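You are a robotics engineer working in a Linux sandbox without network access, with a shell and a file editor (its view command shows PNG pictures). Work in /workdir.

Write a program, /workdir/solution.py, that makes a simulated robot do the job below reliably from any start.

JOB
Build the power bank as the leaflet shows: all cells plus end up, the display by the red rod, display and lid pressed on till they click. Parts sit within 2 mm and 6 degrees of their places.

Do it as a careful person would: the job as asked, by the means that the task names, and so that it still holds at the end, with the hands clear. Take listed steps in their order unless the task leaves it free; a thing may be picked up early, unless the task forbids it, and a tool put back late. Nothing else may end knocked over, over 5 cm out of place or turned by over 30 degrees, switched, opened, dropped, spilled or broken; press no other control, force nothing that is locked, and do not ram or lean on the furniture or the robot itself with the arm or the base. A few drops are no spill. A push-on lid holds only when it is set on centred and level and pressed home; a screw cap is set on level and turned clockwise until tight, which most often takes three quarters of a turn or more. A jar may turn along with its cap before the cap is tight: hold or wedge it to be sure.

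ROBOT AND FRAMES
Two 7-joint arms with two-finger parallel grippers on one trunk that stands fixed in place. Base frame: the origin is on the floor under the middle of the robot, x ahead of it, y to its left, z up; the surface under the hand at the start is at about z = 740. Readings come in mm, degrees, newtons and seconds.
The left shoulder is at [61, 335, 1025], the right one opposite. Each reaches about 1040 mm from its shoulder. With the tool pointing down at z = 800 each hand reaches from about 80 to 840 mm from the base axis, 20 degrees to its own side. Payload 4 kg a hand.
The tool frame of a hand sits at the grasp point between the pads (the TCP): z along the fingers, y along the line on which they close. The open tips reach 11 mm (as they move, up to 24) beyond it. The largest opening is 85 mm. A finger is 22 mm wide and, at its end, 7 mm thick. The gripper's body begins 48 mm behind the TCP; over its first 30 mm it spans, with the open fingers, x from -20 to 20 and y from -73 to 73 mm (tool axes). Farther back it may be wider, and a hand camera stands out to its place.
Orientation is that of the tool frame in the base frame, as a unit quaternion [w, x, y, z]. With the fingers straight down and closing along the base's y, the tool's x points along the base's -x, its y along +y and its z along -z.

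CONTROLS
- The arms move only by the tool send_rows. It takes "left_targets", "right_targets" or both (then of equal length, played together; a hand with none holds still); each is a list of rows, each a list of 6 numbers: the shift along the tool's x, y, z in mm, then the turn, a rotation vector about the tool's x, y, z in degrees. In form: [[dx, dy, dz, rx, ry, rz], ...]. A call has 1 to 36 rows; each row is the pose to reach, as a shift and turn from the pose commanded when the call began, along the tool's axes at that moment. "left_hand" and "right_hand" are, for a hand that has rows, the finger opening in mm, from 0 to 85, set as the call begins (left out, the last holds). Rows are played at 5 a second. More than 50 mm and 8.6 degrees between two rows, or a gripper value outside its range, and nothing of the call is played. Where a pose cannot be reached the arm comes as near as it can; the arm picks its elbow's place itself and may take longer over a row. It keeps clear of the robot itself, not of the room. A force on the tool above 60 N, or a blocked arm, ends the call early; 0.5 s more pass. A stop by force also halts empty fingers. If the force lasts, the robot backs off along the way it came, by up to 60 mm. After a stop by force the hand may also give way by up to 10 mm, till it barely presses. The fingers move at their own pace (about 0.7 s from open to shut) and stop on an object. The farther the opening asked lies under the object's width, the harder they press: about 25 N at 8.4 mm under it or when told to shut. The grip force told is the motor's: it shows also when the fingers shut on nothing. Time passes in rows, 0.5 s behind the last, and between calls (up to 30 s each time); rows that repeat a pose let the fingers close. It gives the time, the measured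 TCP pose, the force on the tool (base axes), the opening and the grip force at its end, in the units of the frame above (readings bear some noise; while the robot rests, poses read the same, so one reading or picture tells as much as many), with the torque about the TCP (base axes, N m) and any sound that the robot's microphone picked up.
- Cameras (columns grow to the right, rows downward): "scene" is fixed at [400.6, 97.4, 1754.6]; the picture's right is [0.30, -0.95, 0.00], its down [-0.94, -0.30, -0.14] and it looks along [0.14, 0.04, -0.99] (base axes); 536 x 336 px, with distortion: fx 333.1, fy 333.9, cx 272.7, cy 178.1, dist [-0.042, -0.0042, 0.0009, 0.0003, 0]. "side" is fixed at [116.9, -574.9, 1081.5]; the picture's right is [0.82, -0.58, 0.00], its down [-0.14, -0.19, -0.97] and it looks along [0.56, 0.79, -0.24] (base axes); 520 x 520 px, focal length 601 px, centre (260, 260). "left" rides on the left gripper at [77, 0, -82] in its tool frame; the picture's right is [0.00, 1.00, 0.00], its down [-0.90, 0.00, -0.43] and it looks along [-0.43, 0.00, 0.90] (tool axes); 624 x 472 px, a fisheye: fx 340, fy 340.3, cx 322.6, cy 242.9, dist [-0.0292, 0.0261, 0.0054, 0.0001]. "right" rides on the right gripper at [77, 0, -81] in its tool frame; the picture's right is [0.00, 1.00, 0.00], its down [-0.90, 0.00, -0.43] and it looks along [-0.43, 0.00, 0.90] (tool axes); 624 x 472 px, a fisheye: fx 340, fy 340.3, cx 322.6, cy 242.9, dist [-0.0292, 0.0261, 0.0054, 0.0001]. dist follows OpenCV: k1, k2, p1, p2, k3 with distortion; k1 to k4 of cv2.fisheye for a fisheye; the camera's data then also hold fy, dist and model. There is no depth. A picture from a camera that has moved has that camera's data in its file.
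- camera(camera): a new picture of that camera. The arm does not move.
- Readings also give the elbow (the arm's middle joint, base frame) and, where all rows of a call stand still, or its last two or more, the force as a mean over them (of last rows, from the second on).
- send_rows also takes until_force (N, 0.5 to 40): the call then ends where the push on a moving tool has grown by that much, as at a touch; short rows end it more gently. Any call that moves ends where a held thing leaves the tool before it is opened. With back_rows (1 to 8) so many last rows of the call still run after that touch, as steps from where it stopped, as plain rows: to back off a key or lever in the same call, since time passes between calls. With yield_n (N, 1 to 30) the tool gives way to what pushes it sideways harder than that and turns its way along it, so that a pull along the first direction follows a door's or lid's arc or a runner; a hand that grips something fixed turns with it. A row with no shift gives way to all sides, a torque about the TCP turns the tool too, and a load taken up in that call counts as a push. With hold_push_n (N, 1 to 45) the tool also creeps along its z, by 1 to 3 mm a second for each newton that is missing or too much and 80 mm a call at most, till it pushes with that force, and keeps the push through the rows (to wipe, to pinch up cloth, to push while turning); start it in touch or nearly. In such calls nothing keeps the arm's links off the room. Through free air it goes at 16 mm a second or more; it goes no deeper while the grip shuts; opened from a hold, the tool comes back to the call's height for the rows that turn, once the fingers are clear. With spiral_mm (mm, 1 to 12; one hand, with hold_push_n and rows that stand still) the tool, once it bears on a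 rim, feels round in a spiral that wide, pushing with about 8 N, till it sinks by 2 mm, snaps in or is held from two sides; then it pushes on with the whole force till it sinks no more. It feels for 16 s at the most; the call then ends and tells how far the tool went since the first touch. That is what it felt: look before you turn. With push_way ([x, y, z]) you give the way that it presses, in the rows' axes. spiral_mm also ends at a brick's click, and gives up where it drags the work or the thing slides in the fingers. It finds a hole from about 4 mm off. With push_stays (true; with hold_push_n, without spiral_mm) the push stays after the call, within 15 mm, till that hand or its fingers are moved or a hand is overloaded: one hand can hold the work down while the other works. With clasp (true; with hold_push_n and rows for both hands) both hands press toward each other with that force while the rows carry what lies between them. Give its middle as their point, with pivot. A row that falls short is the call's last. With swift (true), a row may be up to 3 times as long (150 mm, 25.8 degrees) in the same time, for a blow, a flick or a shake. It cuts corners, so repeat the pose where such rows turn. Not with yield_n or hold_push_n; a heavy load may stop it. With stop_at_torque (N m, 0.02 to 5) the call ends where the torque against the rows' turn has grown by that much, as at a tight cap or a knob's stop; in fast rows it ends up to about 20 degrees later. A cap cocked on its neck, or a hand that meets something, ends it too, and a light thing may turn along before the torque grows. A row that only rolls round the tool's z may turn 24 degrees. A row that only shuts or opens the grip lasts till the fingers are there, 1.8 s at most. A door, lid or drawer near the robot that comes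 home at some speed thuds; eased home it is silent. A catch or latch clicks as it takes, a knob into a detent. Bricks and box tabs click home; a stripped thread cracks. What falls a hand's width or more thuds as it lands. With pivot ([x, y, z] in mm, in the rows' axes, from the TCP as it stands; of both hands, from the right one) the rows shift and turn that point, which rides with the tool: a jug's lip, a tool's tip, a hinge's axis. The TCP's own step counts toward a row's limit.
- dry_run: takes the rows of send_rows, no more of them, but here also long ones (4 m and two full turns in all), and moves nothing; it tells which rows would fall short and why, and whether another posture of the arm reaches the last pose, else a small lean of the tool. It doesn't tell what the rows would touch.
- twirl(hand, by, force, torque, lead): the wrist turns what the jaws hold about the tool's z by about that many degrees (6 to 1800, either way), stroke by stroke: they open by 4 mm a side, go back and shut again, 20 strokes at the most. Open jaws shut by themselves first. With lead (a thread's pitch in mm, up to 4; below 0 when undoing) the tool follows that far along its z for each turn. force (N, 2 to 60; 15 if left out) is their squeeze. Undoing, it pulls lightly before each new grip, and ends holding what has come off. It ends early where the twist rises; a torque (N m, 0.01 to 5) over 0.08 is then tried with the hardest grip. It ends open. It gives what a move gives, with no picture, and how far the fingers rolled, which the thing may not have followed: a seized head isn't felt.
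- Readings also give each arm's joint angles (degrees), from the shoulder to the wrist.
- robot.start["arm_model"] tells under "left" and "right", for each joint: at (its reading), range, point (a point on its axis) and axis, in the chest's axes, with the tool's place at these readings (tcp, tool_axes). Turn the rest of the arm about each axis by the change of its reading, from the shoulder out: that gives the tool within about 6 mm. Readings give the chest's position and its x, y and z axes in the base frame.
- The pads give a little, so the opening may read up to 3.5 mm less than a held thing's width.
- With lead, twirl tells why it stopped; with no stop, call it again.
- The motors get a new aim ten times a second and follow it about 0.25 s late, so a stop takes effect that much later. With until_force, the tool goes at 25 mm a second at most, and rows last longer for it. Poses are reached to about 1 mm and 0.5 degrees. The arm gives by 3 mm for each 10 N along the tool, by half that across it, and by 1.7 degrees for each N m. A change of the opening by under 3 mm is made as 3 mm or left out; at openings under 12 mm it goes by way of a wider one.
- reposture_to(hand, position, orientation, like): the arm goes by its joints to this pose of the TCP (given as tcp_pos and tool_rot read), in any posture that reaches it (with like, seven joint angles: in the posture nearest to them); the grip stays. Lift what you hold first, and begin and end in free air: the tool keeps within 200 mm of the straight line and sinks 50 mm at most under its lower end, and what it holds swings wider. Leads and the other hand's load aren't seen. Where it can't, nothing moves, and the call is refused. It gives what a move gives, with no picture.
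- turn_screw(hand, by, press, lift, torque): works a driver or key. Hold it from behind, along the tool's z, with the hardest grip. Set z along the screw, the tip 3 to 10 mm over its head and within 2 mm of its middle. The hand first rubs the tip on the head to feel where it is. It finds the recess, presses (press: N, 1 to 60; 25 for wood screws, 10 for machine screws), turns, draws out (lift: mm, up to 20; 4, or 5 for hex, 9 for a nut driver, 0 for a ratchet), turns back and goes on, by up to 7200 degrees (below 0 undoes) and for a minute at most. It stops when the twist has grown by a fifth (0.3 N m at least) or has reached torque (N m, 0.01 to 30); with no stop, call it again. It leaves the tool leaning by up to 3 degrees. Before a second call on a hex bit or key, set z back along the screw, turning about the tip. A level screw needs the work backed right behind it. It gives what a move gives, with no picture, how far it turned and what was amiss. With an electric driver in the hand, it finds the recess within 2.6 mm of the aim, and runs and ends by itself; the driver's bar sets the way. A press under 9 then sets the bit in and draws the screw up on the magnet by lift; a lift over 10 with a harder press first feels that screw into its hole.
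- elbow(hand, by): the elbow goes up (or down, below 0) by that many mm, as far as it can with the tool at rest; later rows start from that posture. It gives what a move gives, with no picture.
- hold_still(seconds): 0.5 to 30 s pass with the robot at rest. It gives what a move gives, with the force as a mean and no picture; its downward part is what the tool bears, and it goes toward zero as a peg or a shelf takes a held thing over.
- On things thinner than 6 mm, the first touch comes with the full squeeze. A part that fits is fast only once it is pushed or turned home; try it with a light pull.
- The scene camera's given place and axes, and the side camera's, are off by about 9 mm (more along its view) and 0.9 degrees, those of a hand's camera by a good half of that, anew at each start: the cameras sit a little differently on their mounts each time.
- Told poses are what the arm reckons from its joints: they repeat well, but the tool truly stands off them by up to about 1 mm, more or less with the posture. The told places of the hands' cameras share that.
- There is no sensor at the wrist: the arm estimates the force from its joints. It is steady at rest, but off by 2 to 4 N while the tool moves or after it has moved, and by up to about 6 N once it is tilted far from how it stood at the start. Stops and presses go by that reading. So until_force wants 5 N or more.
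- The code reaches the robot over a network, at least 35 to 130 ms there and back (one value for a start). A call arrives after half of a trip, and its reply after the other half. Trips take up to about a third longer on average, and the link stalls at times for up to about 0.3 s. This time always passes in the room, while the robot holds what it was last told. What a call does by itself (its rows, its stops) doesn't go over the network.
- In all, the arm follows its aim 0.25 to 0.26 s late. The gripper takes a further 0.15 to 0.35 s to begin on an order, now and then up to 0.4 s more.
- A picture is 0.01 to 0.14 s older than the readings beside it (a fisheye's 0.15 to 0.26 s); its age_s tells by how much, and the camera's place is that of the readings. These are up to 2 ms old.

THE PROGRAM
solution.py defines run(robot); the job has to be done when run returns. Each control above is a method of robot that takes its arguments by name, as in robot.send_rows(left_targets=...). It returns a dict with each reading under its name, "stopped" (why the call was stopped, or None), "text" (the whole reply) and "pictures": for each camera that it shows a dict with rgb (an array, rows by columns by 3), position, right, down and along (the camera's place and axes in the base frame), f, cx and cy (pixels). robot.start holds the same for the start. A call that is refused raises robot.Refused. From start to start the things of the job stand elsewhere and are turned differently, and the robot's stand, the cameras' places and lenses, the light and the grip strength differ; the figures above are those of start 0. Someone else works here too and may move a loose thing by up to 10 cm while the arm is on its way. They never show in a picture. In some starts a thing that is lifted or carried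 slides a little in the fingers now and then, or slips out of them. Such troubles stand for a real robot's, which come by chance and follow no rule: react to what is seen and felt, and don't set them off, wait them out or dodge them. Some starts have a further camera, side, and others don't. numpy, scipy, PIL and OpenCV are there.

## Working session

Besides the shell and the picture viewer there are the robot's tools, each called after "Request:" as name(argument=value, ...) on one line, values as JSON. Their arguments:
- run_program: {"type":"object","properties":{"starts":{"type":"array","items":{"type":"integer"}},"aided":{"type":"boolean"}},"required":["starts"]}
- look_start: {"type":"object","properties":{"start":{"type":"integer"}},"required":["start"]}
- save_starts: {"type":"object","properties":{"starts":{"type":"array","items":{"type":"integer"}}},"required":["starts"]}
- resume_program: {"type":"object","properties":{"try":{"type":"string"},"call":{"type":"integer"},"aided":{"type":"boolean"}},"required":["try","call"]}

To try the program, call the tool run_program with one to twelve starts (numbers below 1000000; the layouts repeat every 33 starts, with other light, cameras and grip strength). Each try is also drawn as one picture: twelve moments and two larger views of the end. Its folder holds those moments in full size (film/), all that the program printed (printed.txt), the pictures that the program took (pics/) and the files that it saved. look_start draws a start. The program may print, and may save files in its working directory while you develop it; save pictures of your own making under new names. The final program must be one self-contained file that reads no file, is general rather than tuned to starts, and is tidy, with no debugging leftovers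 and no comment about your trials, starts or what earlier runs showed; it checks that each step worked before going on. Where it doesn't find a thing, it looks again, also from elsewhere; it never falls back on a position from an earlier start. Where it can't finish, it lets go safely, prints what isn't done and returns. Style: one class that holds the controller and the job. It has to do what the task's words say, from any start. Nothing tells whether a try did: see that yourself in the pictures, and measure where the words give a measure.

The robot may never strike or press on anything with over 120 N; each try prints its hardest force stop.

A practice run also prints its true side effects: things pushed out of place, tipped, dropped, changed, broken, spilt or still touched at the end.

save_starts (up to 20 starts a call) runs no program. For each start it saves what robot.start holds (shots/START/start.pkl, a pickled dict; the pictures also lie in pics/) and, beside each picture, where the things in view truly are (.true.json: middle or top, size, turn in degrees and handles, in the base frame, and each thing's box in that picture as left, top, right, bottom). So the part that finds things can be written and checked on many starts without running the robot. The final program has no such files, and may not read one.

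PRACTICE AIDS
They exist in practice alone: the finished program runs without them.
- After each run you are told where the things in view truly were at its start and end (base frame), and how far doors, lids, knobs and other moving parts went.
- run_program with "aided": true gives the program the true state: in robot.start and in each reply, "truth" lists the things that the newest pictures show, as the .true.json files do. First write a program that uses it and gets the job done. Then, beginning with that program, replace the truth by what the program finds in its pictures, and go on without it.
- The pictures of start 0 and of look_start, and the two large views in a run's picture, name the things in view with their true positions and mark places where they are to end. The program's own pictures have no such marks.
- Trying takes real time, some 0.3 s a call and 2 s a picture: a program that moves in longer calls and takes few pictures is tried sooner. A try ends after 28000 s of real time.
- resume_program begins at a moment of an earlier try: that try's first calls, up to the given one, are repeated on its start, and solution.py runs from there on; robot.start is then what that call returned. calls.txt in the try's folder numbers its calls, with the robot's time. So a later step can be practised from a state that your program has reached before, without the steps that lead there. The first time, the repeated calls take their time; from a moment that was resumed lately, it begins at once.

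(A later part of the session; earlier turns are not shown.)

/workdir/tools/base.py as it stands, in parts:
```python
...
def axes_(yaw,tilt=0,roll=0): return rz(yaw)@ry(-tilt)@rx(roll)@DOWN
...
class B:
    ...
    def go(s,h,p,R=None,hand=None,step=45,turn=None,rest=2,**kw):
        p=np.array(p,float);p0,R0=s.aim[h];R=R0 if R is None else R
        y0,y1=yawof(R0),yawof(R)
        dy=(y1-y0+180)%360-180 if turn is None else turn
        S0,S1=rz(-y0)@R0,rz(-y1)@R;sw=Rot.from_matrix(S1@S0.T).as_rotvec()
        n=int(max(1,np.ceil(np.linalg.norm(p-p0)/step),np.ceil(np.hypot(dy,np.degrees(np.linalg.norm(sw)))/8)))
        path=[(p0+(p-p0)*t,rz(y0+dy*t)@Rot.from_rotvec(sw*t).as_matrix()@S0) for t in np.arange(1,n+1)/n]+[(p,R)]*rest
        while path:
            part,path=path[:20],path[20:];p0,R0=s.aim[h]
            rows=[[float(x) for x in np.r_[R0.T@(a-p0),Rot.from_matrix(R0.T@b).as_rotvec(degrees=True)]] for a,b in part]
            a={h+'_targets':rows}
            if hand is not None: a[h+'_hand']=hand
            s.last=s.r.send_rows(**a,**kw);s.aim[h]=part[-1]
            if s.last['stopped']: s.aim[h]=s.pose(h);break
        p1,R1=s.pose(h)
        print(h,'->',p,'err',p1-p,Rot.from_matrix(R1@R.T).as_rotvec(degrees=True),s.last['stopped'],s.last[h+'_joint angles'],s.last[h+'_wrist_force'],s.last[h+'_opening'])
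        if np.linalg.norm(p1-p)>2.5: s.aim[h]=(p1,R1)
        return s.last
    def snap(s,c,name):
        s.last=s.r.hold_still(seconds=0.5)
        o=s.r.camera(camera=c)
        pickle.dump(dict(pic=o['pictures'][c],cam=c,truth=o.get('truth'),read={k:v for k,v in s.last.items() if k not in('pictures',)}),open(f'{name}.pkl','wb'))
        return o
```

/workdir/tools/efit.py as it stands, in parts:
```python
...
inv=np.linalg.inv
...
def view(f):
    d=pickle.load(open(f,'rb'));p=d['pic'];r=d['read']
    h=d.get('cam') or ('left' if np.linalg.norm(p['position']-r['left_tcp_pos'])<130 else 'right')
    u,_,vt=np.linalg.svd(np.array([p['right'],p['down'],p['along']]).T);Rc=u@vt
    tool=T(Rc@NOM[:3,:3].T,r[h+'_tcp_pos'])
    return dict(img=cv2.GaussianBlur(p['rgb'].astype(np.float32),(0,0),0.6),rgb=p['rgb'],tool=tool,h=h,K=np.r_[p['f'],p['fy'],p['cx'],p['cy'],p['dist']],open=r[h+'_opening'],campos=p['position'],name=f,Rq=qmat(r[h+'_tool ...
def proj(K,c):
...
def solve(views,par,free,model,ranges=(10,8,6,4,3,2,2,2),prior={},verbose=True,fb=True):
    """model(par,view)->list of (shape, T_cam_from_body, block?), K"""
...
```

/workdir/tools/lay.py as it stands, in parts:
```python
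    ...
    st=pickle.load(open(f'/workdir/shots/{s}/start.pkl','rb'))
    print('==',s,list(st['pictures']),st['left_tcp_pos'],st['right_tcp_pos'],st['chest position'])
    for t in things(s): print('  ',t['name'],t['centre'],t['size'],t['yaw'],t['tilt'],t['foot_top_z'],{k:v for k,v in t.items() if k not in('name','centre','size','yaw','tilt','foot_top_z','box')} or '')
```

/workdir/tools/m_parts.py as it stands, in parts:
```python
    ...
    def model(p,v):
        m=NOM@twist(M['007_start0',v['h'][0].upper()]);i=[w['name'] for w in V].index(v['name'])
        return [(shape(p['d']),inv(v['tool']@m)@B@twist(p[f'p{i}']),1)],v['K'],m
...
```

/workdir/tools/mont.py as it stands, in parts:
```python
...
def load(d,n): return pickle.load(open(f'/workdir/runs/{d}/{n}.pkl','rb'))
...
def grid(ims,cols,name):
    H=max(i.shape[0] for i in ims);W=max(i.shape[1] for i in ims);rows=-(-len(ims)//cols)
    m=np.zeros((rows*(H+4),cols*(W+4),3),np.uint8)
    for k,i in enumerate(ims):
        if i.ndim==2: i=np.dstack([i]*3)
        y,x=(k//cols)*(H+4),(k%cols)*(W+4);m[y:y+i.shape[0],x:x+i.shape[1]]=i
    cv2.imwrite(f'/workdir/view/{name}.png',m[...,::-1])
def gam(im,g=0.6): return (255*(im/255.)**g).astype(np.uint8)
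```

View /workdir/view/a.png

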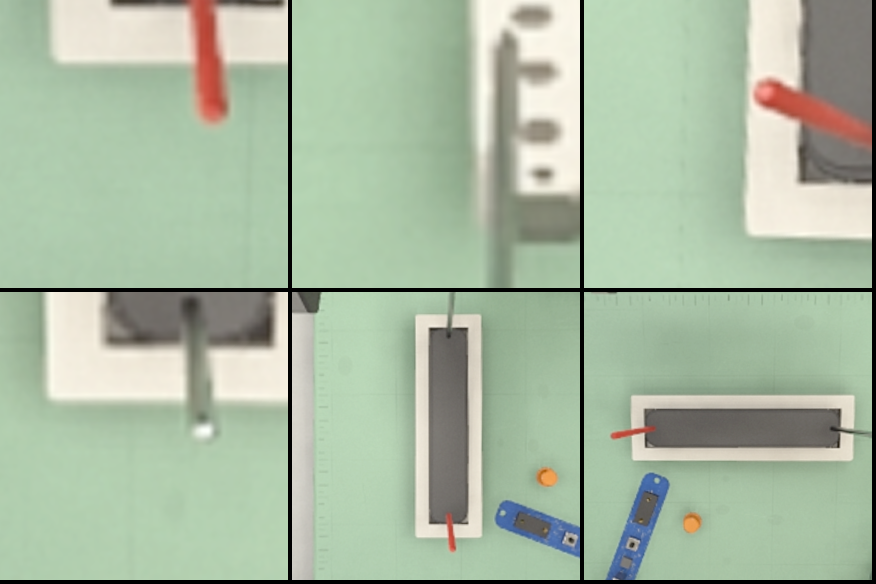

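```bash
mkdir -p /workdir/src && cd /workdir/src && cat > p1_base.py <<'E'
"""Builds the power bank of the leaflet, part by part, guided by the hand cameras.

Poses are 4 x 4 matrices in mm. A part's frame has its origin in the middle of its
underside, z up and +x toward the end that belongs at the red rod.
"""
import itertools
from types import SimpleNamespace

import cv2
import numpy as np
from numpy.linalg import inv, norm
from scipy.optimize import least_squares
from scipy.spatial.transform import Rotation


# ---------------------------------------------------------------- poses

def frame(xyz=(0, 0, 0), yaw=0.0, pitch=0.0, roll=0.0):
    pose = np.eye(4)
    pose[:3, :3] = Rotation.from_euler("ZYX", [yaw, pitch, roll], degrees=True).as_matrix()
    pose[:3, 3] = xyz
    return pose


def shift(x=0.0, y=0.0, z=0.0):
    pose = np.eye(4)
    pose[:3, 3] = x, y, z
    return pose


def from_row(row):
    """Pose of a shift and a rotation vector in degrees."""
    pose = shift(*row[:3])
    pose[:3, :3] = cv2.Rodrigues(np.radians(np.asarray(row[3:], float)))[0]
    return pose


def to_row(pose):
    return np.r_[pose[:3, 3], Rotation.from_matrix(pose[:3, :3]).as_rotvec(degrees=True)]


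def apply(pose, points):
    return np.asarray(points, float) @ pose[:3, :3].T + pose[:3, 3]


def heading(pose):
    """Direction of a frame's x axis seen from above, robust to any lean of that axis."""
    return np.degrees(np.arctan2(-pose[0, 1], pose[1, 1]))


def lean(pose):
    return np.degrees(np.arccos(np.clip(abs(pose[2, 2]), 0, 1)))


def wrap(angle):
    return (angle + 180) % 360 - 180


def pointing(xyz, yaw, tilt=0.0, roll=0.0):
    """Tool pose with the camera looking toward yaw and the fingers tilted that way."""
    return frame(xyz, yaw, -tilt, roll) @ np.diag([-1.0, 1.0, -1.0, 1.0])


# ---------------------------------------------------------------- the gripper

MOUNT = frame((77, 0, -81.5), pitch=-25.5) @ frame(yaw=90)


def tip_length(opening):
    """How far the finger tips stand beyond the TCP."""
    return -33 + np.sqrt(57.5 ** 2 - (opening / 2 - 5.7) ** 2)


def finger_boxes(opening):
    """Boxes (low corner, high corner) round both fingers, in the tool frame."""
    half, tip = opening / 2, tip_length(opening)
    boxes = []
    for width, thick, back, front in ((11, 7.5, 5, 0), (11, 14, 38, 5), (20, 32, 58, 38)):
        boxes.append(((-width, half, tip - back), (width, half + thick, tip - front)))
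        boxes.append(((-width, -half - thick, tip - back), (width, -half, tip - front)))
    return np.array(boxes, float)


BODY_BOXES = np.array([((-20, -73, -85), (20, 73, -48)), ((-45, -45, -200), (45, 45, -78)),
                       ((45, -25, -115), (102, 25, -66))], float)


# ---------------------------------------------------------------- shapes

def slab(x, half_x, half_y, radius, low, high, edges):
    """A prism with rounded corners. Letters of edges: t top outline, b bottom outline,
    s upright silhouette, h rim of a hole, o hides what lies behind it."""
    return SimpleNamespace(x=x, half=np.array([half_x, half_y], float), radius=radius,
                           low=low, high=high, edges=edges)


def disc(x, radius, low, high, edges):
    return slab(x, radius, radius, radius, low, high, edges)


def outline(prism, spacing=1.5):
    """Points and outward normals round a prism, seen from above."""
    straight = prism.half - prism.radius
    count = max(2, int(np.ceil(2 * prism.radius / spacing)))
    points, normals = [], []
    for quarter, signs in enumerate(((1, 1), (-1, 1), (-1, -1), (1, -1))):
        angles = np.pi / 2 * (quarter + (np.arange(count) + 0.5) / count)
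        arc = np.c_[np.cos(angles), np.sin(angles)]
        along = quarter % 2
        steps = int(2 * straight[along] / spacing)
        normal = np.eye(2)[1 - along] * signs[1 - along]
        side = np.tile(normal * prism.half, (steps, 1))
        side[:, along] = straight[along] * (2 * (np.arange(steps) + 0.5) / max(steps, 1) - 1)
        points += [straight * signs + prism.radius * arc, side]
        normals += [arc, np.tile(normal, (steps, 1))]
    return np.vstack(points) + (prism.x, 0), np.vstack(normals)


def shape(*prisms):
    """Samples the level edges of the prisms once."""
    rows = []
    for index, prism in enumerate(prisms):
        points, normals = outline(prism)
        for letter, z, up in (("t", prism.high, 1), ("h", prism.high, 1), ("b", prism.low, -1)):
            if letter in prism.edges:
                rows.append(np.c_[points, np.full(len(points), z), normals,
                                  np.tile([up, letter != "h", index], (len(points), 1))])
    rows = np.vstack(rows)
    return SimpleNamespace(prisms=prisms, points=rows[:, :3], normals=rows[:, 3:5],
                           up=rows[:, 5], solid=rows[:, 6] > 0, owner=rows[:, 7])


def box_of(prism):
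    return np.array([(prism.x - prism.half[0], -prism.half[1], prism.low),
                     (prism.x + prism.half[0], prism.half[1], prism.high)])


def hidden(points, eye, box):
    """Which of the points the box hides from the eye."""
    way = eye - points
    way[np.abs(way) < 1e-9] = 1e-9
    first, second = (box[0] - points) / way, (box[1] - points) / way
    enter, leave = np.minimum(first, second).max(1), np.maximum(first, second).min(1)
    return (enter < leave) & (leave > 0) & (enter < 1)


def visible_edges(model, eye):
    """Points, tangents and prism numbers of the edges that an eye in the part's frame sees."""
    facing = np.sum(model.normals * (eye[:2] - model.points[:, :2]), 1) > 0
    seen = (facing & model.solid) | (model.up * (eye[2] - model.points[:, 2]) > 0)
    points, owners = [model.points[seen]], [model.owner[seen]]
    tangents = [np.c_[-model.normals[seen, 1], model.normals[seen, 0], np.zeros(seen.sum())]]
    for index, prism in enumerate(model.prisms):
        if "s" not in prism.edges:
            continue
        heights = np.arange(prism.low + 0.75, prism.high, 1.5)
        for sx, sy, side in itertools.product((1, -1), repeat=3):
            centre = (prism.half - prism.radius) * (sx, sy) + (prism.x, 0)
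            dx, dy = eye[:2] - centre
            ratio = prism.radius / max(np.hypot(dx, dy), 1e-6)
            angle = np.arctan2(dy, dx) + side * np.arccos(min(ratio, 1))
            normal = np.array([np.cos(angle), np.sin(angle)])
            if ratio < 1 and normal[0] * sx > 0 and normal[1] * sy > 0:
                points.append(np.c_[np.tile(centre + prism.radius * normal, (len(heights), 1)), heights])
                tangents.append(np.tile([0, 0, 1.0], (len(heights), 1)))
                owners.append(np.full(len(heights), index))
    points, tangents, owners = np.vstack(points), np.vstack(tangents), np.concatenate(owners)
    seen = np.ones(len(points), bool)
    for index, prism in enumerate(model.prisms):
        if "o" in prism.edges:
            seen &= (owners == index) | ~hidden(points, eye, box_of(prism) + [[0.15], [-0.15]])
    return points[seen], tangents[seen], owners[seen]


# ---------------------------------------------------------------- edge fitting

def project(view, points):
    """Pixels of points in the camera's frame (a fisheye)."""
    fx, fy, cx, cy, k1, k2, k3, k4 = view.lens
    radius = np.hypot(points[..., 0], points[..., 1]) + 1e-9
    angle = np.arctan2(radius, points[..., 2])
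    square = angle * angle
    scale = angle * (1 + square * (k1 + square * (k2 + square * (k3 + square * k4)))) / radius
    return np.stack([fx * points[..., 0] * scale + cx, fy * points[..., 1] * scale + cy], -1)


def in_sight(view, points, blockers=()):
    """Which base-frame points lie in the picture, clear of the hand and of (pose, box) blockers."""
    pixels = project(view, apply(inv(view.camera), points))
    rows, columns = view.image.shape[:2]
    seen = ((pixels > 6) & (pixels < (columns - 7, rows - 7))).all(1)
    hand = [(view.tool, box + [[-1.2], [1.2]]) for box in (*finger_boxes(view.opening), *BODY_BOXES[:2])]
    for pose, box in (*hand, *blockers):
        back = inv(pose)
        seen[seen] = ~hidden(apply(back, points[seen]), apply(back, view.camera[:3, 3]), box)
    return seen


def nearest_edge(image, pixels, normals, reach):
    """Offset along each normal to the likeliest edge within reach, and that edge's contrast."""
    steps = np.arange(-reach - 1, reach + 1.01, 0.5)
    across = normals[:, ::-1] * (-1, 1)
    profile = 0
    for side in (-1, 0, 1):
        at = ((pixels + side * across)[:, None] + steps[:, None] * normals[:, None]).astype(np.float32)
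        profile = profile + cv2.remap(image, at, None, cv2.INTER_CUBIC, borderMode=cv2.BORDER_REPLICATE) / 3
    slope, steps = norm(profile[:, 2:] - profile[:, :-2], axis=2), steps[2:-2]
    before, middle, after = slope[:, :-2], slope[:, 1:-1], slope[:, 2:]
    merit = ((middle >= before) & (middle > after)) * np.sqrt(middle) * np.exp(-(steps / reach) ** 2)
    best = np.arange(len(pixels)), merit.argmax(1)
    bend = np.minimum(before[best] - 2 * middle[best] + after[best], -1e-6)
    offsets = steps[best[1]] + 0.5 * np.clip(0.5 * (before[best] - after[best]) / bend, -0.5, 0.5)
    return offsets, np.where(merit[best] > 0, middle[best], 0)


def match(view, model, pose, reach, blockers):
    """Pairs the model's visible edge points with edges in the picture."""
    to_camera = inv(view.camera) @ pose
    points, tangents, owners = visible_edges(model, inv(to_camera)[:3, 3])
    seen = in_sight(view, apply(pose, points), (*view.blockers, *blockers))
    if seen.sum() < 4:
        return None
    points, tangents = points[seen], tangents[seen]
    pixels = project(view, apply(to_camera, points))
    along = project(view, apply(to_camera, points + 0.1 * tangents)) - pixels
    normals = along[:, ::-1] * (1, -1) / (norm(along, axis=1, keepdims=True) + 1e-12)
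    offsets, contrast = nearest_edge(view.image, pixels, normals, reach)
    pull = np.stack([np.sum((project(view, apply(to_camera, points + 0.01 * axis)) - pixels) * normals, 1)
                     for axis in np.eye(3)], 1) / 0.01
    return SimpleNamespace(view=view, points=points, owners=owners[seen], pixels=pixels, normals=normals,
                           offsets=offsets, contrast=contrast, weights=np.clip(contrast / 25, 0, 1) ** 2,
                           jacobian=np.c_[pull, np.radians(np.cross(points, pull))])


def fit(views, model, guess, spread, reaches=(6, 4, 3, 2, 2), blockers=()):
    """Draws a model onto the edges in the views.

    spread tells how far the guess may be off, as a row in the part's frame. The result has
    the pose and its score: the share of visible edge points that lie on an edge.
    """
    pose, stiffness = guess, 1 / np.square(np.asarray(spread, float))
    for reach in reaches:
        matches = [m for m in (match(view, model, pose, reach, blockers) for view in views) if m]
        if not matches:
            return SimpleNamespace(pose=guess, score=0.0, matches=[])
        jacobian, offsets, weights, contrast = (
            np.concatenate([getattr(m, name) for m in matches])
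            for name in ("jacobian", "offsets", "weights", "contrast"))
        strayed, step = to_row(inv(guess) @ pose), np.zeros(6)
        for scale in reach / np.array([2, 3, 5, 6]):
            trust = weights / (1 + ((offsets - jacobian @ step) / scale) ** 2) ** 2
            step = np.linalg.solve(jacobian.T @ (jacobian * trust[:, None]) + np.diag(stiffness),
                                   jacobian.T @ (trust * offsets) - stiffness * strayed)
        pose = pose @ from_row(step)
    on_edge = np.exp(-((offsets - jacobian @ step) / 0.8) ** 2) * np.clip(contrast / 12, 0, 1)
    return SimpleNamespace(pose=pose, score=on_edge.mean(), matches=matches)


E
cat > p2_parts.py <<'E'
# ---------------------------------------------------------------- the parts

ROD = 65.5
BORES = 20.8 * np.arange(-2.5, 3)


def rod_holes(z):
    return [disc(x, 2.1, 0, z, "h") for x in (-ROD, ROD)]


JIG_FRAME = [slab(0, 83, 24.6, 2.5, -10, 0, "t"), slab(0, 73.1, 14.6, 0.2, -5, 0, "h")]
RODS = [disc(x, 1.55, 4, 82, "s") for x in (-ROD, ROD)]
JIG = shape(*JIG_FRAME, *RODS)
SHAPES = {
    "spring board": shape(slab(0, 70, 11, 7.4, 0, 1.6, "t"), *rod_holes(1.6),
                          *[disc(x, 6.4, 0, 1.6, "h") for x in BORES]),
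    "grey holder": shape(slab(0, 70.5, 12, 7.6, 0, 18, "tbs"), *rod_holes(18),
                         *[disc(x, 9.5, 0, 18, "h") for x in BORES]),
    "cell": shape(disc(0, 9.1, 0, 65, "ts"), disc(0, 7.4, 0, 65, "h")),
    "white holder": shape(slab(0, 70.5, 12, 7.55, 0, 12, "tbs"), *rod_holes(12),
                          *[disc(x, 4.5, 0, 12, "h") for x in BORES]),
    "control board": shape(slab(0, 70, 11, 7.4, 0, 1.6, "t"), *rod_holes(1.6),
                           slab(-44, 7.4, 3.7, 0.2, 1.6, 13.3, "to"), slab(-22, 7.4, 3.7, 0.2, 1.6, 13.3, "to"),
                           slab(12, 4.5, 4.5, 0.2, 1.6, 5.2, "to"), slab(42, 13, 5.9, 0.2, 1.6, 5.1, "tbo")),
    "display": shape(slab(0, 15, 8, 0.3, 0, 8, "tbs")),
    "button": shape(disc(0, 6, 1.5, 10.5, "tso"), disc(0, 7.3, 0, 1.5, "b")),
    "sleeve": shape(slab(0, 73, 14.6, 10, 0, 88, "tbs"), slab(0, 71.5, 13.1, 8.5, 0, 88, "h")),
    "lid": shape(slab(0, 73, 14.55, 10.2, 6.5, 9, "tbo"), slab(-44, 8, 4.2, 0.2, 0, 9, "h"),
                 slab(-22, 8, 4.2, 0.2, 0, 9, "h"), disc(12, 6.8, 0, 9, "h"), slab(42, 15.8, 8.6, 0.2, 0, 9, "h")),
}


E
cat > p3_ctl.py <<'E'
class PowerBankBuilder:
    """The controller and the job."""

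    def __init__(self, robot):
        self.robot = robot
        self.reading = robot.start
        self.shoulder = {hand: np.add(robot.start["arm_model"][hand]["point"][1], robot.start["chest position"])
                         for hand in ("left", "right")}
        self.aim = {hand: self.measured(hand) for hand in self.shoulder}
        self.doubt = {hand: np.full(6, 1.0) for hand in self.shoulder}
        self.mount = {hand: MOUNT for hand in self.shoulder}
        self.load = {hand: None for hand in self.shoulder}

    # ------------------------------------------------------------ moving

    def measured(self, hand):
        w, x, y, z = self.reading[hand + "_tool_rot"]
        pose = shift(*self.reading[hand + "_tcp_pos"])
        pose[:3, :3] = Rotation.from_quat([x, y, z, w]).as_matrix()
        return pose

    def opening(self, hand):
        return self.reading[hand + "_opening"]

    def unwound(self, hand, tool):
        """The tool's heading, counted so that turning between two of them stays in the wrist's range."""
        dx, dy, _ = apply(tool, (0, 0, -WRIST)) - self.shoulder[hand]
        azimuth = np.degrees(np.arctan2(dy, dx))
        return azimuth + (heading(tool) - azimuth) % 360

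    def between(self, hand, start, goal, step):
        """Poses from start to goal, a row apart."""
        first, last = self.unwound(hand, start), self.unwound(hand, goal)
        upright = frame(yaw=-first) @ start
        swing = to_row(frame(yaw=-last) @ goal @ inv(upright)) * (0, 0, 0, 1, 1, 1)
        way = goal[:3, 3] - start[:3, 3]
        count = int(max(1, np.ceil(norm(way) / step), np.ceil(np.hypot(last - first, norm(swing)) / 8)))
        poses = []
        for share in np.arange(1, count + 1) / count:
            pose = frame(yaw=first + share * (last - first)) @ from_row(share * swing) @ upright
            pose[:3, 3] = start[:3, 3] + share * way
            poses.append(pose)
        return poses

    def move(self, hand, *goals, step=45, rest=1, grip=None, **options):
        """Takes the tool through the goals; tells whether it got there without being stopped."""
        path = [self.aim[hand]]
        for goal in goals:
            path += self.between(hand, path[-1], goal, step)
        path = path[1:] + path[-1:] * rest
        if grip is not None:
            options[hand + "_hand"] = float(grip)
        while path:
            stretch, path = path[:20], path[20:]
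            back = inv(self.aim[hand])
            options[hand + "_targets"] = [to_row(back @ pose).tolist() for pose in stretch]
            self.reading = self.robot.send_rows(**options)
            self.follow(hand, stretch[-1])
            if self.reading["stopped"]:
                return False
        return norm(self.measured(hand)[:3, 3] - goals[-1][:3, 3]) < 4 if goals else True

    def follow(self, hand, goal):
        """Keeps track of the pose that the arm was last told, from which the next rows count."""
        error = to_row(inv(goal) @ self.measured(hand))
        if self.reading["stopped"]:
            self.aim[hand], self.doubt[hand] = self.measured(hand), np.full(6, 1.0)
            return
        travel = norm(goal[:3, 3] - self.aim[hand][:3, 3])
        if travel > 2:
            doubt = self.doubt[hand] + np.repeat([(travel / 300) ** 2, 0.01], 3)
            gain = doubt / (doubt + 1)
            self.doubt[hand] = gain
            goal = goal @ from_row(gain * error)
        self.aim[hand] = goal

    # ------------------------------------------------------------ seeing

    def look(self, hand):
        self.reading = self.robot.hold_still(seconds=0.5)
        picture = self.robot.camera(camera=hand)["pictures"][hand]
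        left, _, right = np.linalg.svd(np.array([picture["right"], picture["down"], picture["along"]]).T)
        tool = shift(*self.reading[hand + "_tcp_pos"])
        tool[:3, :3] = left @ right @ MOUNT[:3, :3].T
        return SimpleNamespace(
            hand=hand, tool=tool, camera=tool @ self.mount[hand], opening=self.opening(hand), blockers=[],
            lens=[picture["f"], picture["fy"], picture["cx"], picture["cy"], *picture["dist"]],
            image=cv2.GaussianBlur(picture["rgb"].astype(np.float32), (0, 0), 0.6))
E
sed -i 's/^MOUNT = frame((77, 0, -81.5), pitch=-25.5) @ frame(yaw=90)/MOUNT = frame((77, 0, -81.5), pitch=-25.5) @ frame(yaw=90)\nWRIST = 309.5/' p1_base.py
cat > /tmp/t.py <<'E'
import sys;sys.path.insert(0,'/workdir/tools')
import efit
exec(open('/workdir/src/p1_base.py').read()+open('/workdir/src/p2_parts.py').read())
print(MOUNT-efit.NOM)
import base
print(pointing((0,0,0),40,20,5)[:3,:3]-base.axes_(40,20,5))
import pickle;print(pickle.load(open('/workdir/tools/mounts.pkl','rb')))
E
python3 /tmp/t.py
```

```text
[[ 0.  0.  0.  0.]
 [ 0.  0.  0.  0.]
 [ 0.  0. -0.  0.]
 [ 0.  0.  0.  0.]]
[[-0.  0.  0.]
 [ 0.  0.  0.]
 [-0.  0. -0.]]
{('007_start0', 'L'): array([ 5.8 , -5.12,  5.66,  0.33,  0.58, -0.17]), ('007_start0', 'R'): array([ 2.  ,  2.71, -3.53, -1.  ,  0.13,  0.21]), ('007_start1', 'L'): array([ 1.53, -3.42, -2.8 ,  0.08,  0.23,  0.37]), ('007_start1', 'R'): array([-3.48, -3.11,  8.8 ,  0.8 , -0.21, -0.1 ]), ('007_start7', 'L'): array([-4.13,  3.65, -5.22, -0.17, -0.3 ,  0.15]), ('007_start7', 'R'): array([ 1.89, -1.35,  8.28,  0.08, -0.35, -0.01])}
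```

```bash
cd /workdir/src && cat > dev_base.py <<'E'


import pickle, time
np.set_printoptions(precision=2, suppress=True, linewidth=200)
NAMES = {'green spring board': 'spring board', 'tall grey cell holder': 'grey holder', 'purple cell': 'cell', 'white cell holder': 'white holder',
         'blue control board': 'control board', 'charge display': 'display', 'orange button': 'button', 'aluminium sleeve': 'sleeve', 'black port lid': 'lid', 'black end cap': 'cap'}
LOG = open('log.txt', 'w')
def log(*a): print(*a, file=LOG, flush=True)
def show(p): return np.r_[p[:3, 3], Rotation.from_matrix(p[:3, :3]).as_euler('ZYX', degrees=True)]
E
cat > dev_m1.py <<'E'
M0 = dict(left=[5.8, -5.12, 5.66, .33, .58, -.17], right=[2., 2.71, -3.53, -1., .13, .21])
HOLD = {'spring board': (0, -3, 22), 'grey holder': (0, 6, 24), 'cell': (0, 45, 18.2), 'white holder': (0, 2, 24), 'control board': (-33, 3.5, 7.4),
        'display': (0, 1.5, 16), 'button': (0, 3, 12), 'sleeve': (0, 63, 29.2), 'lid': (0, 4, 29)}
class Dev(PowerBankBuilder):
    n = 0
    def look(s, h):
        v = super().look(h); pickle.dump(vars(v), open(f'v{s.n:02d}.pkl', 'wb')); log('  view', s.n); s.n += 1; return v
    def move(s, h, *g, **k):
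        ok = super().move(h, *g, **k); r = s.reading
        log('  mv', h, show(s.measured(h))[:3], 'err', to_row(inv(g[-1] if g else s.aim[h]) @ s.measured(h)), r['stopped'], 'F', r[h + '_wrist_force'], r[h + '_torque'], 'o', r[h + '_opening'], r[h + '_grip_force'], {k: v for k, v in r.items() if 'sound' in k or 'heard' in k} or '')
        return ok
    def up(s, h, z): p = s.aim[h].copy(); p[2, 3] = z; return p
    def pick(s, kind, pose, h, flip=0, tilt=0):
        x, z, w = HOLD[kind]; g = pointing((x, 0, z), flip, tilt) @ shift(z=-tip_length(w))
        hov = shift(z=70) @ pose @ g
        s.move(h, s.up(h, 950), shift(z=950 - hov[2, 3]) @ hov, hov, grip=85)
        f = fit([s.look(h)], SHAPES[kind], pose, (3, 3, .5, .2, .2, 2)); log(kind, 'seen', show(f.pose), f.score)
        p = f.pose @ g
        s.move(h, shift(z=25) @ p, grip=w + 14); s.move(h, p, step=12)
        s.move(h, grip=0, rest=2)
        s.move(h, shift(z=20) @ p, step=10); s.move(h, s.up(h, 960))
        return inv(g)
    def inhand(s, v, kind, held):
        f = fit([v], SHAPES[kind], v.tool @ held, (2, 2, 2, 2, 3, 1), reaches=(8, 6, 4, 3, 2, 2)); new = inv(v.tool) @ f.pose
        log(kind, 'in hand', to_row(inv(held) @ new), f.score); return new
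    def over(s, kind, h, held, z, side=30, x=0):
        s.move(h, shift(z=960 - 757) @ s.jig @ shift(x=x) @ inv(held), s.jig @ shift(x, side, z) @ inv(held))
        v = s.look(h); held = s.inhand(v, kind, held)
        b = [(v.tool @ held, box_of(SHAPES[kind].prisms[0]) + [[-1], [1]])]
        f = fit([v], JIG, s.jig, (2, 2, .5, .1, .1, .5), blockers=b); log('jig', show(f.pose), f.score)
        return held, f.pose
    def thread(s, kind, h, held, seat, off=(0, 0)):
        held, jig = s.over(kind, h, held, 92)
        at = lambda z: jig @ shift(*off, z) @ inv(held)
        s.move(h, at(87)); s.move(h, at(76), step=1.5, until_force=6)
        s.inhand(s.look(h), kind, held)
        s.move(h, at(seat + 8), step=5, until_force=8); s.move(h, at(seat), step=1, until_force=6)
        log('part z', (inv(jig) @ s.measured(h) @ held)[2, 3])
        s.inhand(s.look(h), kind, held)
        s.move(h, grip=HOLD[kind][2] + 12, rest=2); s.move(h, s.up(h, 930))
        s.move(h, grip=85); v = s.look(h)
        f = fit([v], SHAPES[kind], jig @ shift(z=seat), (1, 1, 4, 1, 1, 1), reaches=(8, 6, 4, 3, 2, 2)); log(kind, 'placed', to_row(inv(jig) @ f.pose), f.score)
    def truth(s):
        for t in s.robot.camera(camera='scene')['truth']: log('   T', t['name'], t['centre'], t['size'], t['yaw'], t['tilt'])
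def setup(robot):
    d = Dev(robot); d.jig = frame((570, 130, 757), -90)
    for h in M0: d.mount[h] = MOUNT @ from_row(M0[h])
    return d
PARK = dict(left=pointing((350, 420, 1000), 180), right=pointing((350, -380, 1000), 180))
E
cat > dev_r.py <<'E'
def run(robot):
    d = setup(robot)
    d.move('left', PARK['left'])
    held = d.pick('spring board', frame((680, -85, 753), -90), 'right')
    d.thread('spring board', 'right', held, 5)
    d.move('right', PARK['right'])
    held = d.pick('grey holder', frame((742, 414, 746), 160), 'left')
    d.thread('grey holder', 'left', held, 2)
    d.truth()
E
cat p1_base.py p2_parts.py p3_ctl.py dev_base.py dev_m1.py dev_r.py > ../solution.py; python3 -c "import ast;ast.parse(open('/workdir/solution.py').read())"
```

```text
(no output)
```

Request:
run_program(starts=[0], aided=true)

```text
start 0: the program ran to its end; ended at 81 s after 52 calls; force stops 0; side effects: none; picture: runs/008_start0/film.png
truly, at the start (base frame, mm): green spring board middle [680.0, -85.0, 755.0], turned -90.0 degrees; tall grey cell holder middle [742.0, 414.0, 755.0], turned 160.0 degrees; purple cell middle [468.0, -30.0, 778.0], turned 18.0 degrees; purple cell middle [510.0, -85.0, 778.0], turned -90.0 degrees; purple cell middle [508.0, -174.0, 778.0], turned -111.0 degrees; purple cell middle [565.0, -30.0, 778.0], turned -90.0 degrees; purple cell middle [565.0, -85.0, 778.0], turned -90.0 degrees; purple cell middle [565.0, -140.0, 778.0], turned -90.0 degrees; white cell holder middle [580.0, 345.0, 752.0], turned -90.0 degrees; blue control board middle [673.0, 40.0, 753.0], turned 159.0 degrees; orange button middle [645.0, 91.0, 751.0], turned 166.0 degrees; aluminium sleeve middle [730.0, 292.0, 790.0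], turned -133.0 degrees; charge display middle [760.0, -113.0, 750.0], turned 109.0 degrees; black port lid middle [482.0, 420.0, 750.0], turned -23.0 degrees; black end cap middle [570.0, 130.0, 795.0], turned -90.0 degrees; green job board middle [625.0, 130.0, 759.0], turned -90.0 degrees
truly, at the end (base frame, mm): green spring board middle [571.0, 130.0, 763.0], turned -90.0 degrees; tall grey cell holder middle [570.0, 129.0, 772.0], turned -90.0 degrees; purple cell middle [468.0, -30.0, 778.0], turned 18.0 degrees; purple cell middle [510.0, -85.0, 778.0], turned -90.0 degrees; purple cell middle [508.0, -174.0, 778.0], turned -111.0 degrees; purple cell middle [565.0, -30.0, 778.0], turned -90.0 degrees; purple cell middle [565.0, -85.0, 778.0], turned -90.0 degrees; purple cell middle [565.0, -140.0, 778.0], turned -90.0 degrees; white cell holder middle [580.0, 345.0, 752.0], turned -90.0 degrees; blue control board middle [673.0, 40.0, 753.0], turned 159.0 degrees; orange button middle [645.0, 91.0, 751.0], turned 166.0 degrees; aluminium sleeve middle [730.0, 292.0, 790.0], turned -133.0 degrees; charge display middle [760.0, -113.0, 750.0], turned 109.0 degrees; black port lid middle [482.0, 420.0, 750.0], turned -23.0 degrees; black end cap middle [570.0, 130.0, 795.0], turned -90.0 degrees; green job board middle [625.0, 130.0, 759.0], turned -90.0 degrees
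```

```bash
cd /workdir/runs/008_start0; cut -c1-200 log.txt; cat > /workdir/tools/lib.py <<'E'
import sys,pickle,glob,os,time;sys.path.insert(0,'/workdir/tools')
src=''.join(open(f).read() for f in sorted(glob.glob('/workdir/src/p[0-9]*.py')))
exec(src)
np.set_printoptions(precision=2,suppress=True,linewidth=200)
from mont import grid,gam
def show(p): return np.r_[p[:3, 3], Rotation.from_matrix(p[:3, :3]).as_euler('ZYX', degrees=True)]
def lv(run,n):
    d=glob.glob(f'/workdir/runs/{run}*')[0]
    v=SimpleNamespace(**pickle.load(open(f'{d}/v{n:02d}.pkl','rb')));v.image=v.image.astype(np.float32);return v
def rgb(v): return gam(np.clip(v.image,0,255),.7)
def crop(v,X,r,size=400,fits=()):
    c=project(v,apply(inv(v.camera),X));s=size/(2*r)
    A=np.array([[s,0,size/2-s*c[0]],[0,s,size/2-s*c[1]]])
    im=cv2.warpAffine(rgb(v),A,(size,size),flags=cv2.INTER_CUBIC)
    for f in fits:
        for m in f.matches:
            if m.view is v:
                for u,o,g in zip(m.pixels,m.offsets,m.contrast):
                    q=A@np.r_[u,1];cv2.circle(im,(int(round(q[0])),int(round(q[1]))),1,(0,255,0) if abs(o)<.7 and g>8 else (255,0,0),0)
    return im
E
cd /workdir/tools; python3 -c "
from lib import *
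grid([cv2.resize(rgb(lv('008',i)),None,fx=.75,fy=.75,interpolation=cv2.INTER_AREA) for i in (0,1,2,4,6,9)],3,'a')"
```

```text
  mv left [349.7 420.7 999.8] err [-0.3  -0.7   0.2  -0.23 -0.23 -0.  ] None F [0.1, -0.3, -0.4] [0.07, 0.05, 0.05] o 85.3 0.0 
  mv right [680.1 -85.3 843.8] err [-0.3   0.1   0.46 -0.16 -0.16  0.  ] None F [-0.2, 0.2, 0.7] [-0.14, -0.03, 0.0] o 85.3 0.1 
  view 0
spring board seen [680.14 -84.61 753.35 -89.93  -0.08   0.  ] 0.7208220627672063
  mv right [680.3 -84.5 799.9] err [ 0.08  0.16 -0.29  0.08 -0.16  0.07] None F [-2.1, 0.2, 0.2] [-0.07, -0.42, 0.03] o 36.4 0.0 
  mv right [680.2 -84.4 774.8] err [ 0.18  0.06 -0.19  0.08 -0.16  0.07] None F [-0.8, 0.4, 0.8] [-0.16, -0.11, 0.02] o 36.4 0.0 
  mv right [680.2 -84.4 774.9] err [ 0.13  0.04 -0.24  0.06 -0.12  0.05] None F [-0.9, 0.5, 0.8] [-0.16, -0.13, 0.04] o 22.0 24.8 
  mv right [680.4 -84.4 794.7] err [ 0.18  0.26 -0.09  0.08 -0.16  0.07] None F [-2.2, -0.1, -1.2] [-0.09, -0.32, -0.08] o 22.0 24.6 
  mv right [680.4 -85.  961.6] err [-0.47  0.2  -1.6  -0.02 -0.04  0.06] None F [-2.0, -0.1, -0.3] [0.11, -0.57, 0.0] o 22.0 24.6 
  mv right [599.4 130.  870.3] err [ 0.   -0.6  -0.04  0.08  0.24 -0.16] None F [-1.9, 0.8, 1.4] [-0.2, -0.62, 0.05] o 22.0 24.8 
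  view 1
spring board in hand [ 0.48  0.06  0.4  -0.28  0.4   0.03] 0.7104172048132071
jig [570.49 130.17 756.84 -89.97  -0.07   0.02] 0.8121176665480708
  mv right [570.3 130.6 864.8] err [-0.34  0.01 -0.11 -0.1   0.23 -0.16] None F [-0.9, 0.4, 0.8] [-0.13, -0.39, 0.09] o 22.0 24.8 
  mv right [570.2 130.8 853.8] err [-0.12 -0.09 -0.12 -0.1   0.23 -0.08] None F [-1.2, 0.6, 0.4] [-0.12, -0.41, 0.18] o 22.0 25.1 
  view 2
spring board in hand [ 0.05  0.   -0.12 -0.16 -0.11 -0.02] 0.6981367113419874
  mv right [570.1 131.3 791.1] err [ 0.45 -0.21 -0.42 -0.1   0.23 -0.08] None F [-1.5, 0.3, 0.0] [-0.15, -0.32, 0.0] o 22.0 24.9 
  mv right [570.8 131.5 784.9] err [ 0.65  0.49 -2.22 -0.1   0.23 -0.08] None F [-2.5, -0.7, 3.7] [-0.04, -0.3, 0.04] o 22.0 25.0 
part z 7.214540582070047
  view 3
spring board in hand [-0.24  0.01  0.18 -0.45 -0.11 -0.  ] 0.622955391803933
  mv right [569.9 130.9 783.2] err [-0.06 -0.51 -0.1  -0.09  0.2  -0.07] None F [-1.3, 0.0, -0.2] [-0.05, -0.35, 0.11] o 34.0 0.0 
  mv right [569.7 130.1 930.5] err [-0.86 -0.71 -0.5  -0.09  0.2  -0.07] None F [-1.9, 0.4, -0.1] [-0.12, -0.24, -0.03] o 34.0 0.1 
  mv right [569.7 130.1 930.3] err [-0.6  -0.5  -0.15 -0.08  0.18 -0.06] None F [-1.7, 0.5, 0.0] [-0.14, -0.22, -0.04] o 85.3 0.1 
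  view 4
spring board placed [-0.66  0.24  5.18  0.03 -0.11  0.13] 0.7899468860194814
  mv right [ 349.7 -380.1  999.9] err [-0.3   0.1   0.1   0.23 -0.    0.11] None F [-0.8, 1.6, 1.0] [-0.17, -0.28, 0.07] o 85.3 0.0 
  mv left [742.4 413.3 846.3] err [ 0.62  0.52 -0.15  0.13  0.09  0.04] None F [0.8, 0.4, -0.5] [-0.03, 0.16, 0.06] o 85.3 0.1 
  view 5
grey holder seen [741.91 415.06 746.32 160.07  -0.03   0.01] 0.8746888656304995
  mv left [741.9 415.6 802.6] err [-0.21 -0.5  -1.13  0.01  0.03  0.11] None F [0.4, 0.0, -0.4] [0.05, 0.12, 0.19] o 38.4 0.1 
  mv left [742.  415.9 775.9] err [-0.22 -0.81  0.57 -0.01 -0.08  0.11] None F [0.6, -1.0, -0.3] [0.08, 0.13, 0.1] o 38.4 0.1 
  mv left [742.2 415.9 777.3] err [ 0.03 -0.64 -1.    0.01  0.04  0.09] None F [1.2, -0.8, 0.5] [-0.02, 0.07, 0.09] o 23.9 24.2 
  mv left [742.  415.  797.1] err [ 0.09  0.03 -0.63 -0.01 -0.08  0.11] None F [0.0, 0.9, 0.0] [-0.21, 0.09, 0.02] o 23.9 24.5 
  mv left [741.4 415.4 960.3] err [-0.64 -0.15 -0.3   0.01  0.04  0.09] None F [1.4, 0.7, -0.7] [-0.21, 0.24, -0.03] o 23.9 24.9 
  mv left [600.8 129.9 878.7] err [-0.1   0.8   0.45 -0.    0.16  0.08] None F [-0.3, 1.3, -1.2] [-0.17, -0.03, 0.03] o 23.9 24.8 
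  view 6
grey holder in hand [-0.19 -0.13 -0.48 -0.4  -0.04  0.09] 0.8616441097912745
jig [570.5  130.27 756.78 -89.82  -0.03   0.01] 0.7539151050056548
  mv left [570.1 130.2 874.4] err [ 0.08 -0.28  0.01  0.01  0.23  0.17] None F [0.7, -1.0, -1.8] [0.1, 0.15, 0.07] o 23.9 24.6 
  mv left [570.4 130.2 863.1] err [0.09 0.01 0.31 0.01 0.23 0.17] None F [1.8, 0.3, -1.4] [-0.09, 0.42, 0.06] o 23.9 24.6 
  view 7
grey holder in hand [-0.01  0.01  0.01 -0.01  0.01  0.  ] 0.8717772321779913
  mv left [570.6 129.5 797.3] err [-0.58  0.19  0.11 -0.15 -0.09 -0.31] None F [0.2, 0.8, 1.5] [-0.11, 0.02, 0.17] o 23.9 24.9 
  mv left [570.8 129.8 793.3] err [-0.27  0.42 -3.88 -0.15 -0.09 -0.31] stopped in row 9 (left hand): the force on the tool changed by as much as was asked; the commanded pose now lies on the row's li
part z 5.886661251880682
  view 8
grey holder in hand [-0.08  0.05  0.08  0.09  0.07 -0.02] 0.8326677491342912
  mv left [570.8 129.8 793.3] err [-0.  0.  0. -0.  0.  0.] None F [0.0, -0.1, -0.4] [0.05, 0.13, 0.09] o 36.4 0.0 
  mv left [570.6 129.3 930.4] err [-0.5 -0.2 -0.4 -0.   0.   0. ] None F [-0.2, -0.9, -1.2] [0.08, -0.03, 0.04] o 36.4 0.1 
  mv left [570.6 129.3 930.1] err [-0.23 -0.09  0.12 -0.    0.    0.  ] None F [-0.3, -0.8, -1.2] [0.08, -0.04, 0.04] o 85.3 0.0 
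  view 9
grey holder placed [ 0.28  0.45  5.88 -0.05 -0.04  0.28] 0.8834186885746063
   T green spring board [571.0, 130.0, 763.0] [140.0, 22.0, 5.0] -90.0 0
   T tall grey cell holder [570.0, 129.0, 772.0] [141.0, 24.0, 18.0] -90.0 0
   T purple cell [468.0, -30.0, 778.0] [18.0, 18.0, 65.0] 18.0 0
   T purple cell [510.0, -85.0, 778.0] [18.0, 18.0, 65.0] -90.0 0
   T purple cell [508.0, -174.0, 778.0] [18.0, 18.0, 65.0] -111.0 0
   T purple cell [565.0, -30.0, 778.0] [18.0, 18.0, 65.0] -90.0 0
   T purple cell [565.0, -85.0, 778.0] [18.0, 18.0, 65.0] -90.0 0
   T purple cell [565.0, -140.0, 778.0] [18.0, 18.0, 65.0] -90.0 0
   T white cell holder [580.0, 345.0, 752.0] [141.0, 24.0, 12.0] -90.0 0
   T blue control board [673.0, 40.0, 753.0] [140.0, 22.0, 13.0] 159.0 0
   T orange button [645.0, 91.0, 751.0] [15.0, 15.0, 11.0] 166.0 0
   T aluminium sleeve [730.0, 292.0, 790.0] [146.0, 29.0, 88.0] -133.0 0
   T charge display [760.0, -113.0, 750.0] [30.0, 16.0, 8.0] 109.0 0
   T black port lid [482.0, 420.0, 750.0] [146.0, 29.0, 9.0] -23.0 0
   T black end cap [570.0, 130.0, 795.0] [146.0, 29.0, 92.0] -90.0 0
   T green job board [625.0, 130.0, 759.0] [680.0, 320.0, 38.0] -90.0 0
```

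View /workdir/view/a.png

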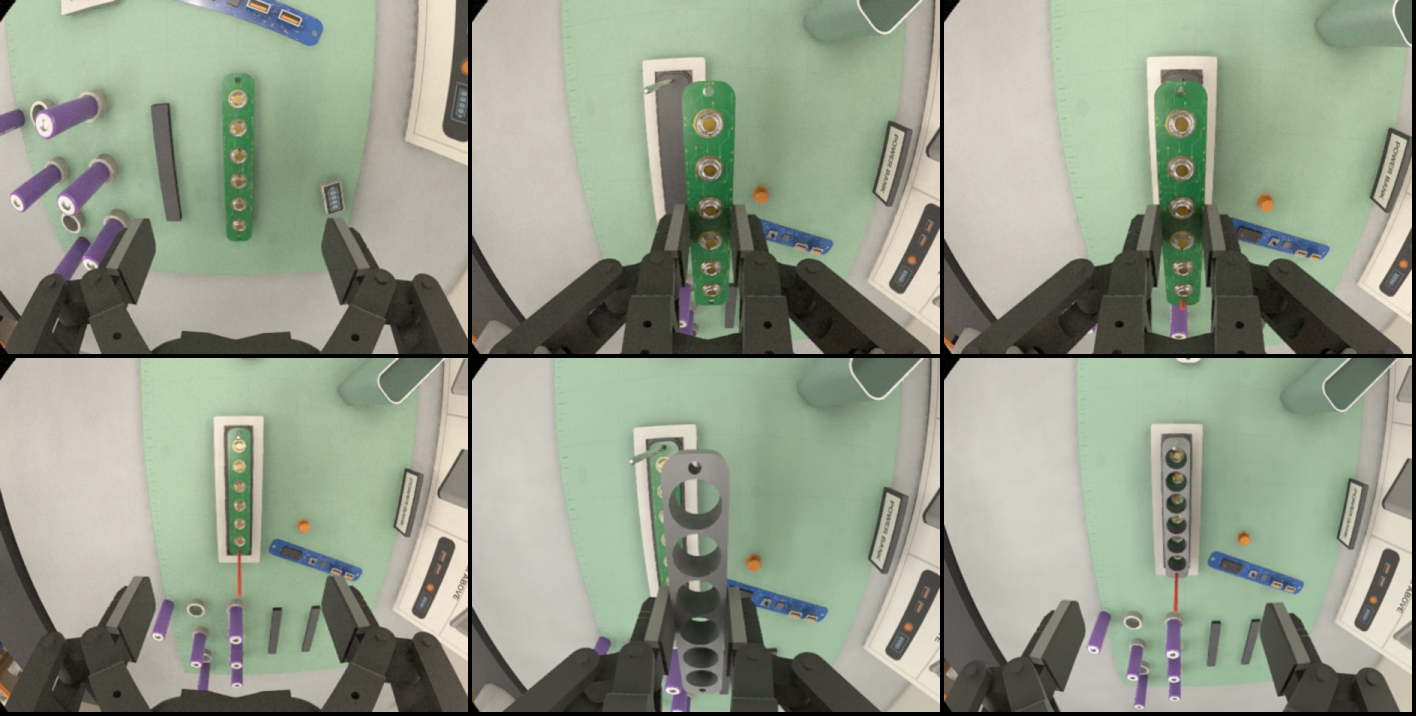

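```bash
cd /workdir/src && tail -3 ../runs/008_start0/calls.txt | cut -c1-200; sed -i 's/"cell": shape(disc(0, 9.1, 0, 65, "ts")/"cell": shape(disc(0, 9.1, 0, 65, "tbs")/' p2_parts.py
python3 - <<'E'
s=open('dev_m1.py').read()
s=s.replace("def setup(robot):\n","def setup(robot):\n    robot.start.setdefault('arm_model', {h: dict(point=[0, [60, 335 * k, 0]]) for h, k in (('left', 1), ('right', -1))})\n")
s=s.replace("    def truth(s):","""    def cell(s, xy, x, h='left', off=(0, 0)):
        held = s.pick('cell', frame((*xy, 746), 180), h)
        held = held @ frame(yaw=180)
        s.move(h, shift(z=940 - 757 - 65) @ s.jig @ shift(x=x) @ inv(held), s.jig @ shift(x, 25, 80) @ inv(held))
        v = s.look(h)
        f = fit([v], SHAPES['cell'], v.tool @ held, (1.5, .5, 1, .5, 2, .01), reaches=(8, 6, 4, 3, 2, 2)); new = inv(v.tool) @ f.pose
        log('cell in hand', to_row(inv(held) @ new), f.score); held = new
        b = [(v.tool @ held, box_of(SHAPES['cell'].prisms[0]) + [[-1], [1]])]
        f = fit([v], SHAPES['grey holder'], s.jig @ shift(z=5.9), (1, 1, .3, .1, .1, .5), blockers=b); log('grey', to_row(inv(s.jig) @ f.pose), f.score)
        at = lambda z: f.pose @ shift(x + off[0], off[1], z) @ inv(held)
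        s.move(h, at(75), at(22)); s.move(h, at(12), step=1.5, until_force=6); log('z', (inv(f.pose) @ s.measured(h) @ held)[:3, 3])
        s.move(h, at(0), step=1.5, until_force=6); log('z', (inv(f.pose) @ s.measured(h) @ held)[:3, 3])
        s.move(h, grip=30, rest=2); s.move(h, s.up(h, 930))
    def truth(s):""")
open('dev_m1.py','w').write(s)
E
cat > dev_r.py <<'E'
def run(robot):
    d = setup(robot)
    for xy, x, off in zip(((565, -30), (468, -30), (565, -85), (510, -85), (565, -140), (508, -174)), BORES, ((0, 0), (0, 0), (0, 1), (1, 0), (0, -1.5), (0, 0))):
        log('== cell', off); d.cell(xy, x, off=off)
    d.move('left', grip=85); d.look('left')
    d.truth()
E
cat p1_base.py p2_parts.py p3_ctl.py dev_base.py dev_m1.py dev_r.py > ../solution.py
```

```text
50 80.3 s hold_still
51 80.4 s camera
52 80.6 s camera
```

Request:
resume_program(try="008_start0", call=51, aided=true)

```text
start 0: the program ran to its end; ended at 238 s after 100 calls; force stops 0; side effects: none; picture: runs/009_start0/film.png
truly, at the start (base frame, mm): green spring board middle [680.0, -85.0, 755.0], turned -90.0 degrees; tall grey cell holder middle [742.0, 414.0, 755.0], turned 160.0 degrees; purple cell middle [468.0, -30.0, 778.0], turned 18.0 degrees; purple cell middle [510.0, -85.0, 778.0], turned -90.0 degrees; purple cell middle [508.0, -174.0, 778.0], turned -111.0 degrees; purple cell middle [565.0, -30.0, 778.0], turned -90.0 degrees; purple cell middle [565.0, -85.0, 778.0], turned -90.0 degrees; purple cell middle [565.0, -140.0, 778.0], turned -90.0 degrees; white cell holder middle [580.0, 345.0, 752.0], turned -90.0 degrees; blue control board middle [673.0, 40.0, 753.0], turned 159.0 degrees; orange button middle [645.0, 91.0, 751.0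], turned 166.0 degrees; aluminium sleeve middle [730.0, 292.0, 790.0], turned -133.0 degrees; charge display middle [760.0, -113.0, 750.0], turned 109.0 degrees; black port lid middle [482.0, 420.0, 750.0], turned -23.0 degrees; black end cap middle [570.0, 130.0, 795.0], turned -90.0 degrees; green job board middle [625.0, 130.0, 759.0], turned -90.0 degrees
truly, at the end (base frame, mm): green spring board middle [571.0, 130.0, 763.0], turned -90.0 degrees; tall grey cell holder middle [570.0, 129.0, 772.0], turned -90.0 degrees; purple cell middle [571.0, 160.0, 798.0], turned -72.0 degrees; purple cell middle [571.0, 118.0, 798.0], turned -180.0 degrees; purple cell middle [570.0, 77.0, 798.0], turned 159.0 degrees; purple cell middle [570.0, 181.0, 798.0], turned -179.0 degrees; purple cell middle [571.0, 139.0, 798.0], turned -180.0 degrees; purple cell middle [570.0, 98.0, 798.0], turned -180.0 degrees; white cell holder middle [580.0, 345.0, 752.0], turned -90.0 degrees; blue control board middle [673.0, 40.0, 753.0], turned 159.0 degrees; orange button middle [645.0, 91.0, 751.0], turned 166.0 degrees; aluminium sleeve middle [730.0, 292.0, 790.0], turned -133.0 degrees; charge display middle [760.0, -113.0, 750.0], turned 109.0 degrees; black port lid middle [482.0, 420.0, 750.0], turned -23.0 degrees; black end cap middle [570.0, 130.0, 795.0], turned -90.0 degrees; green job board middle [625.0, 130.0, 759.0], turned -90.0 degrees
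```

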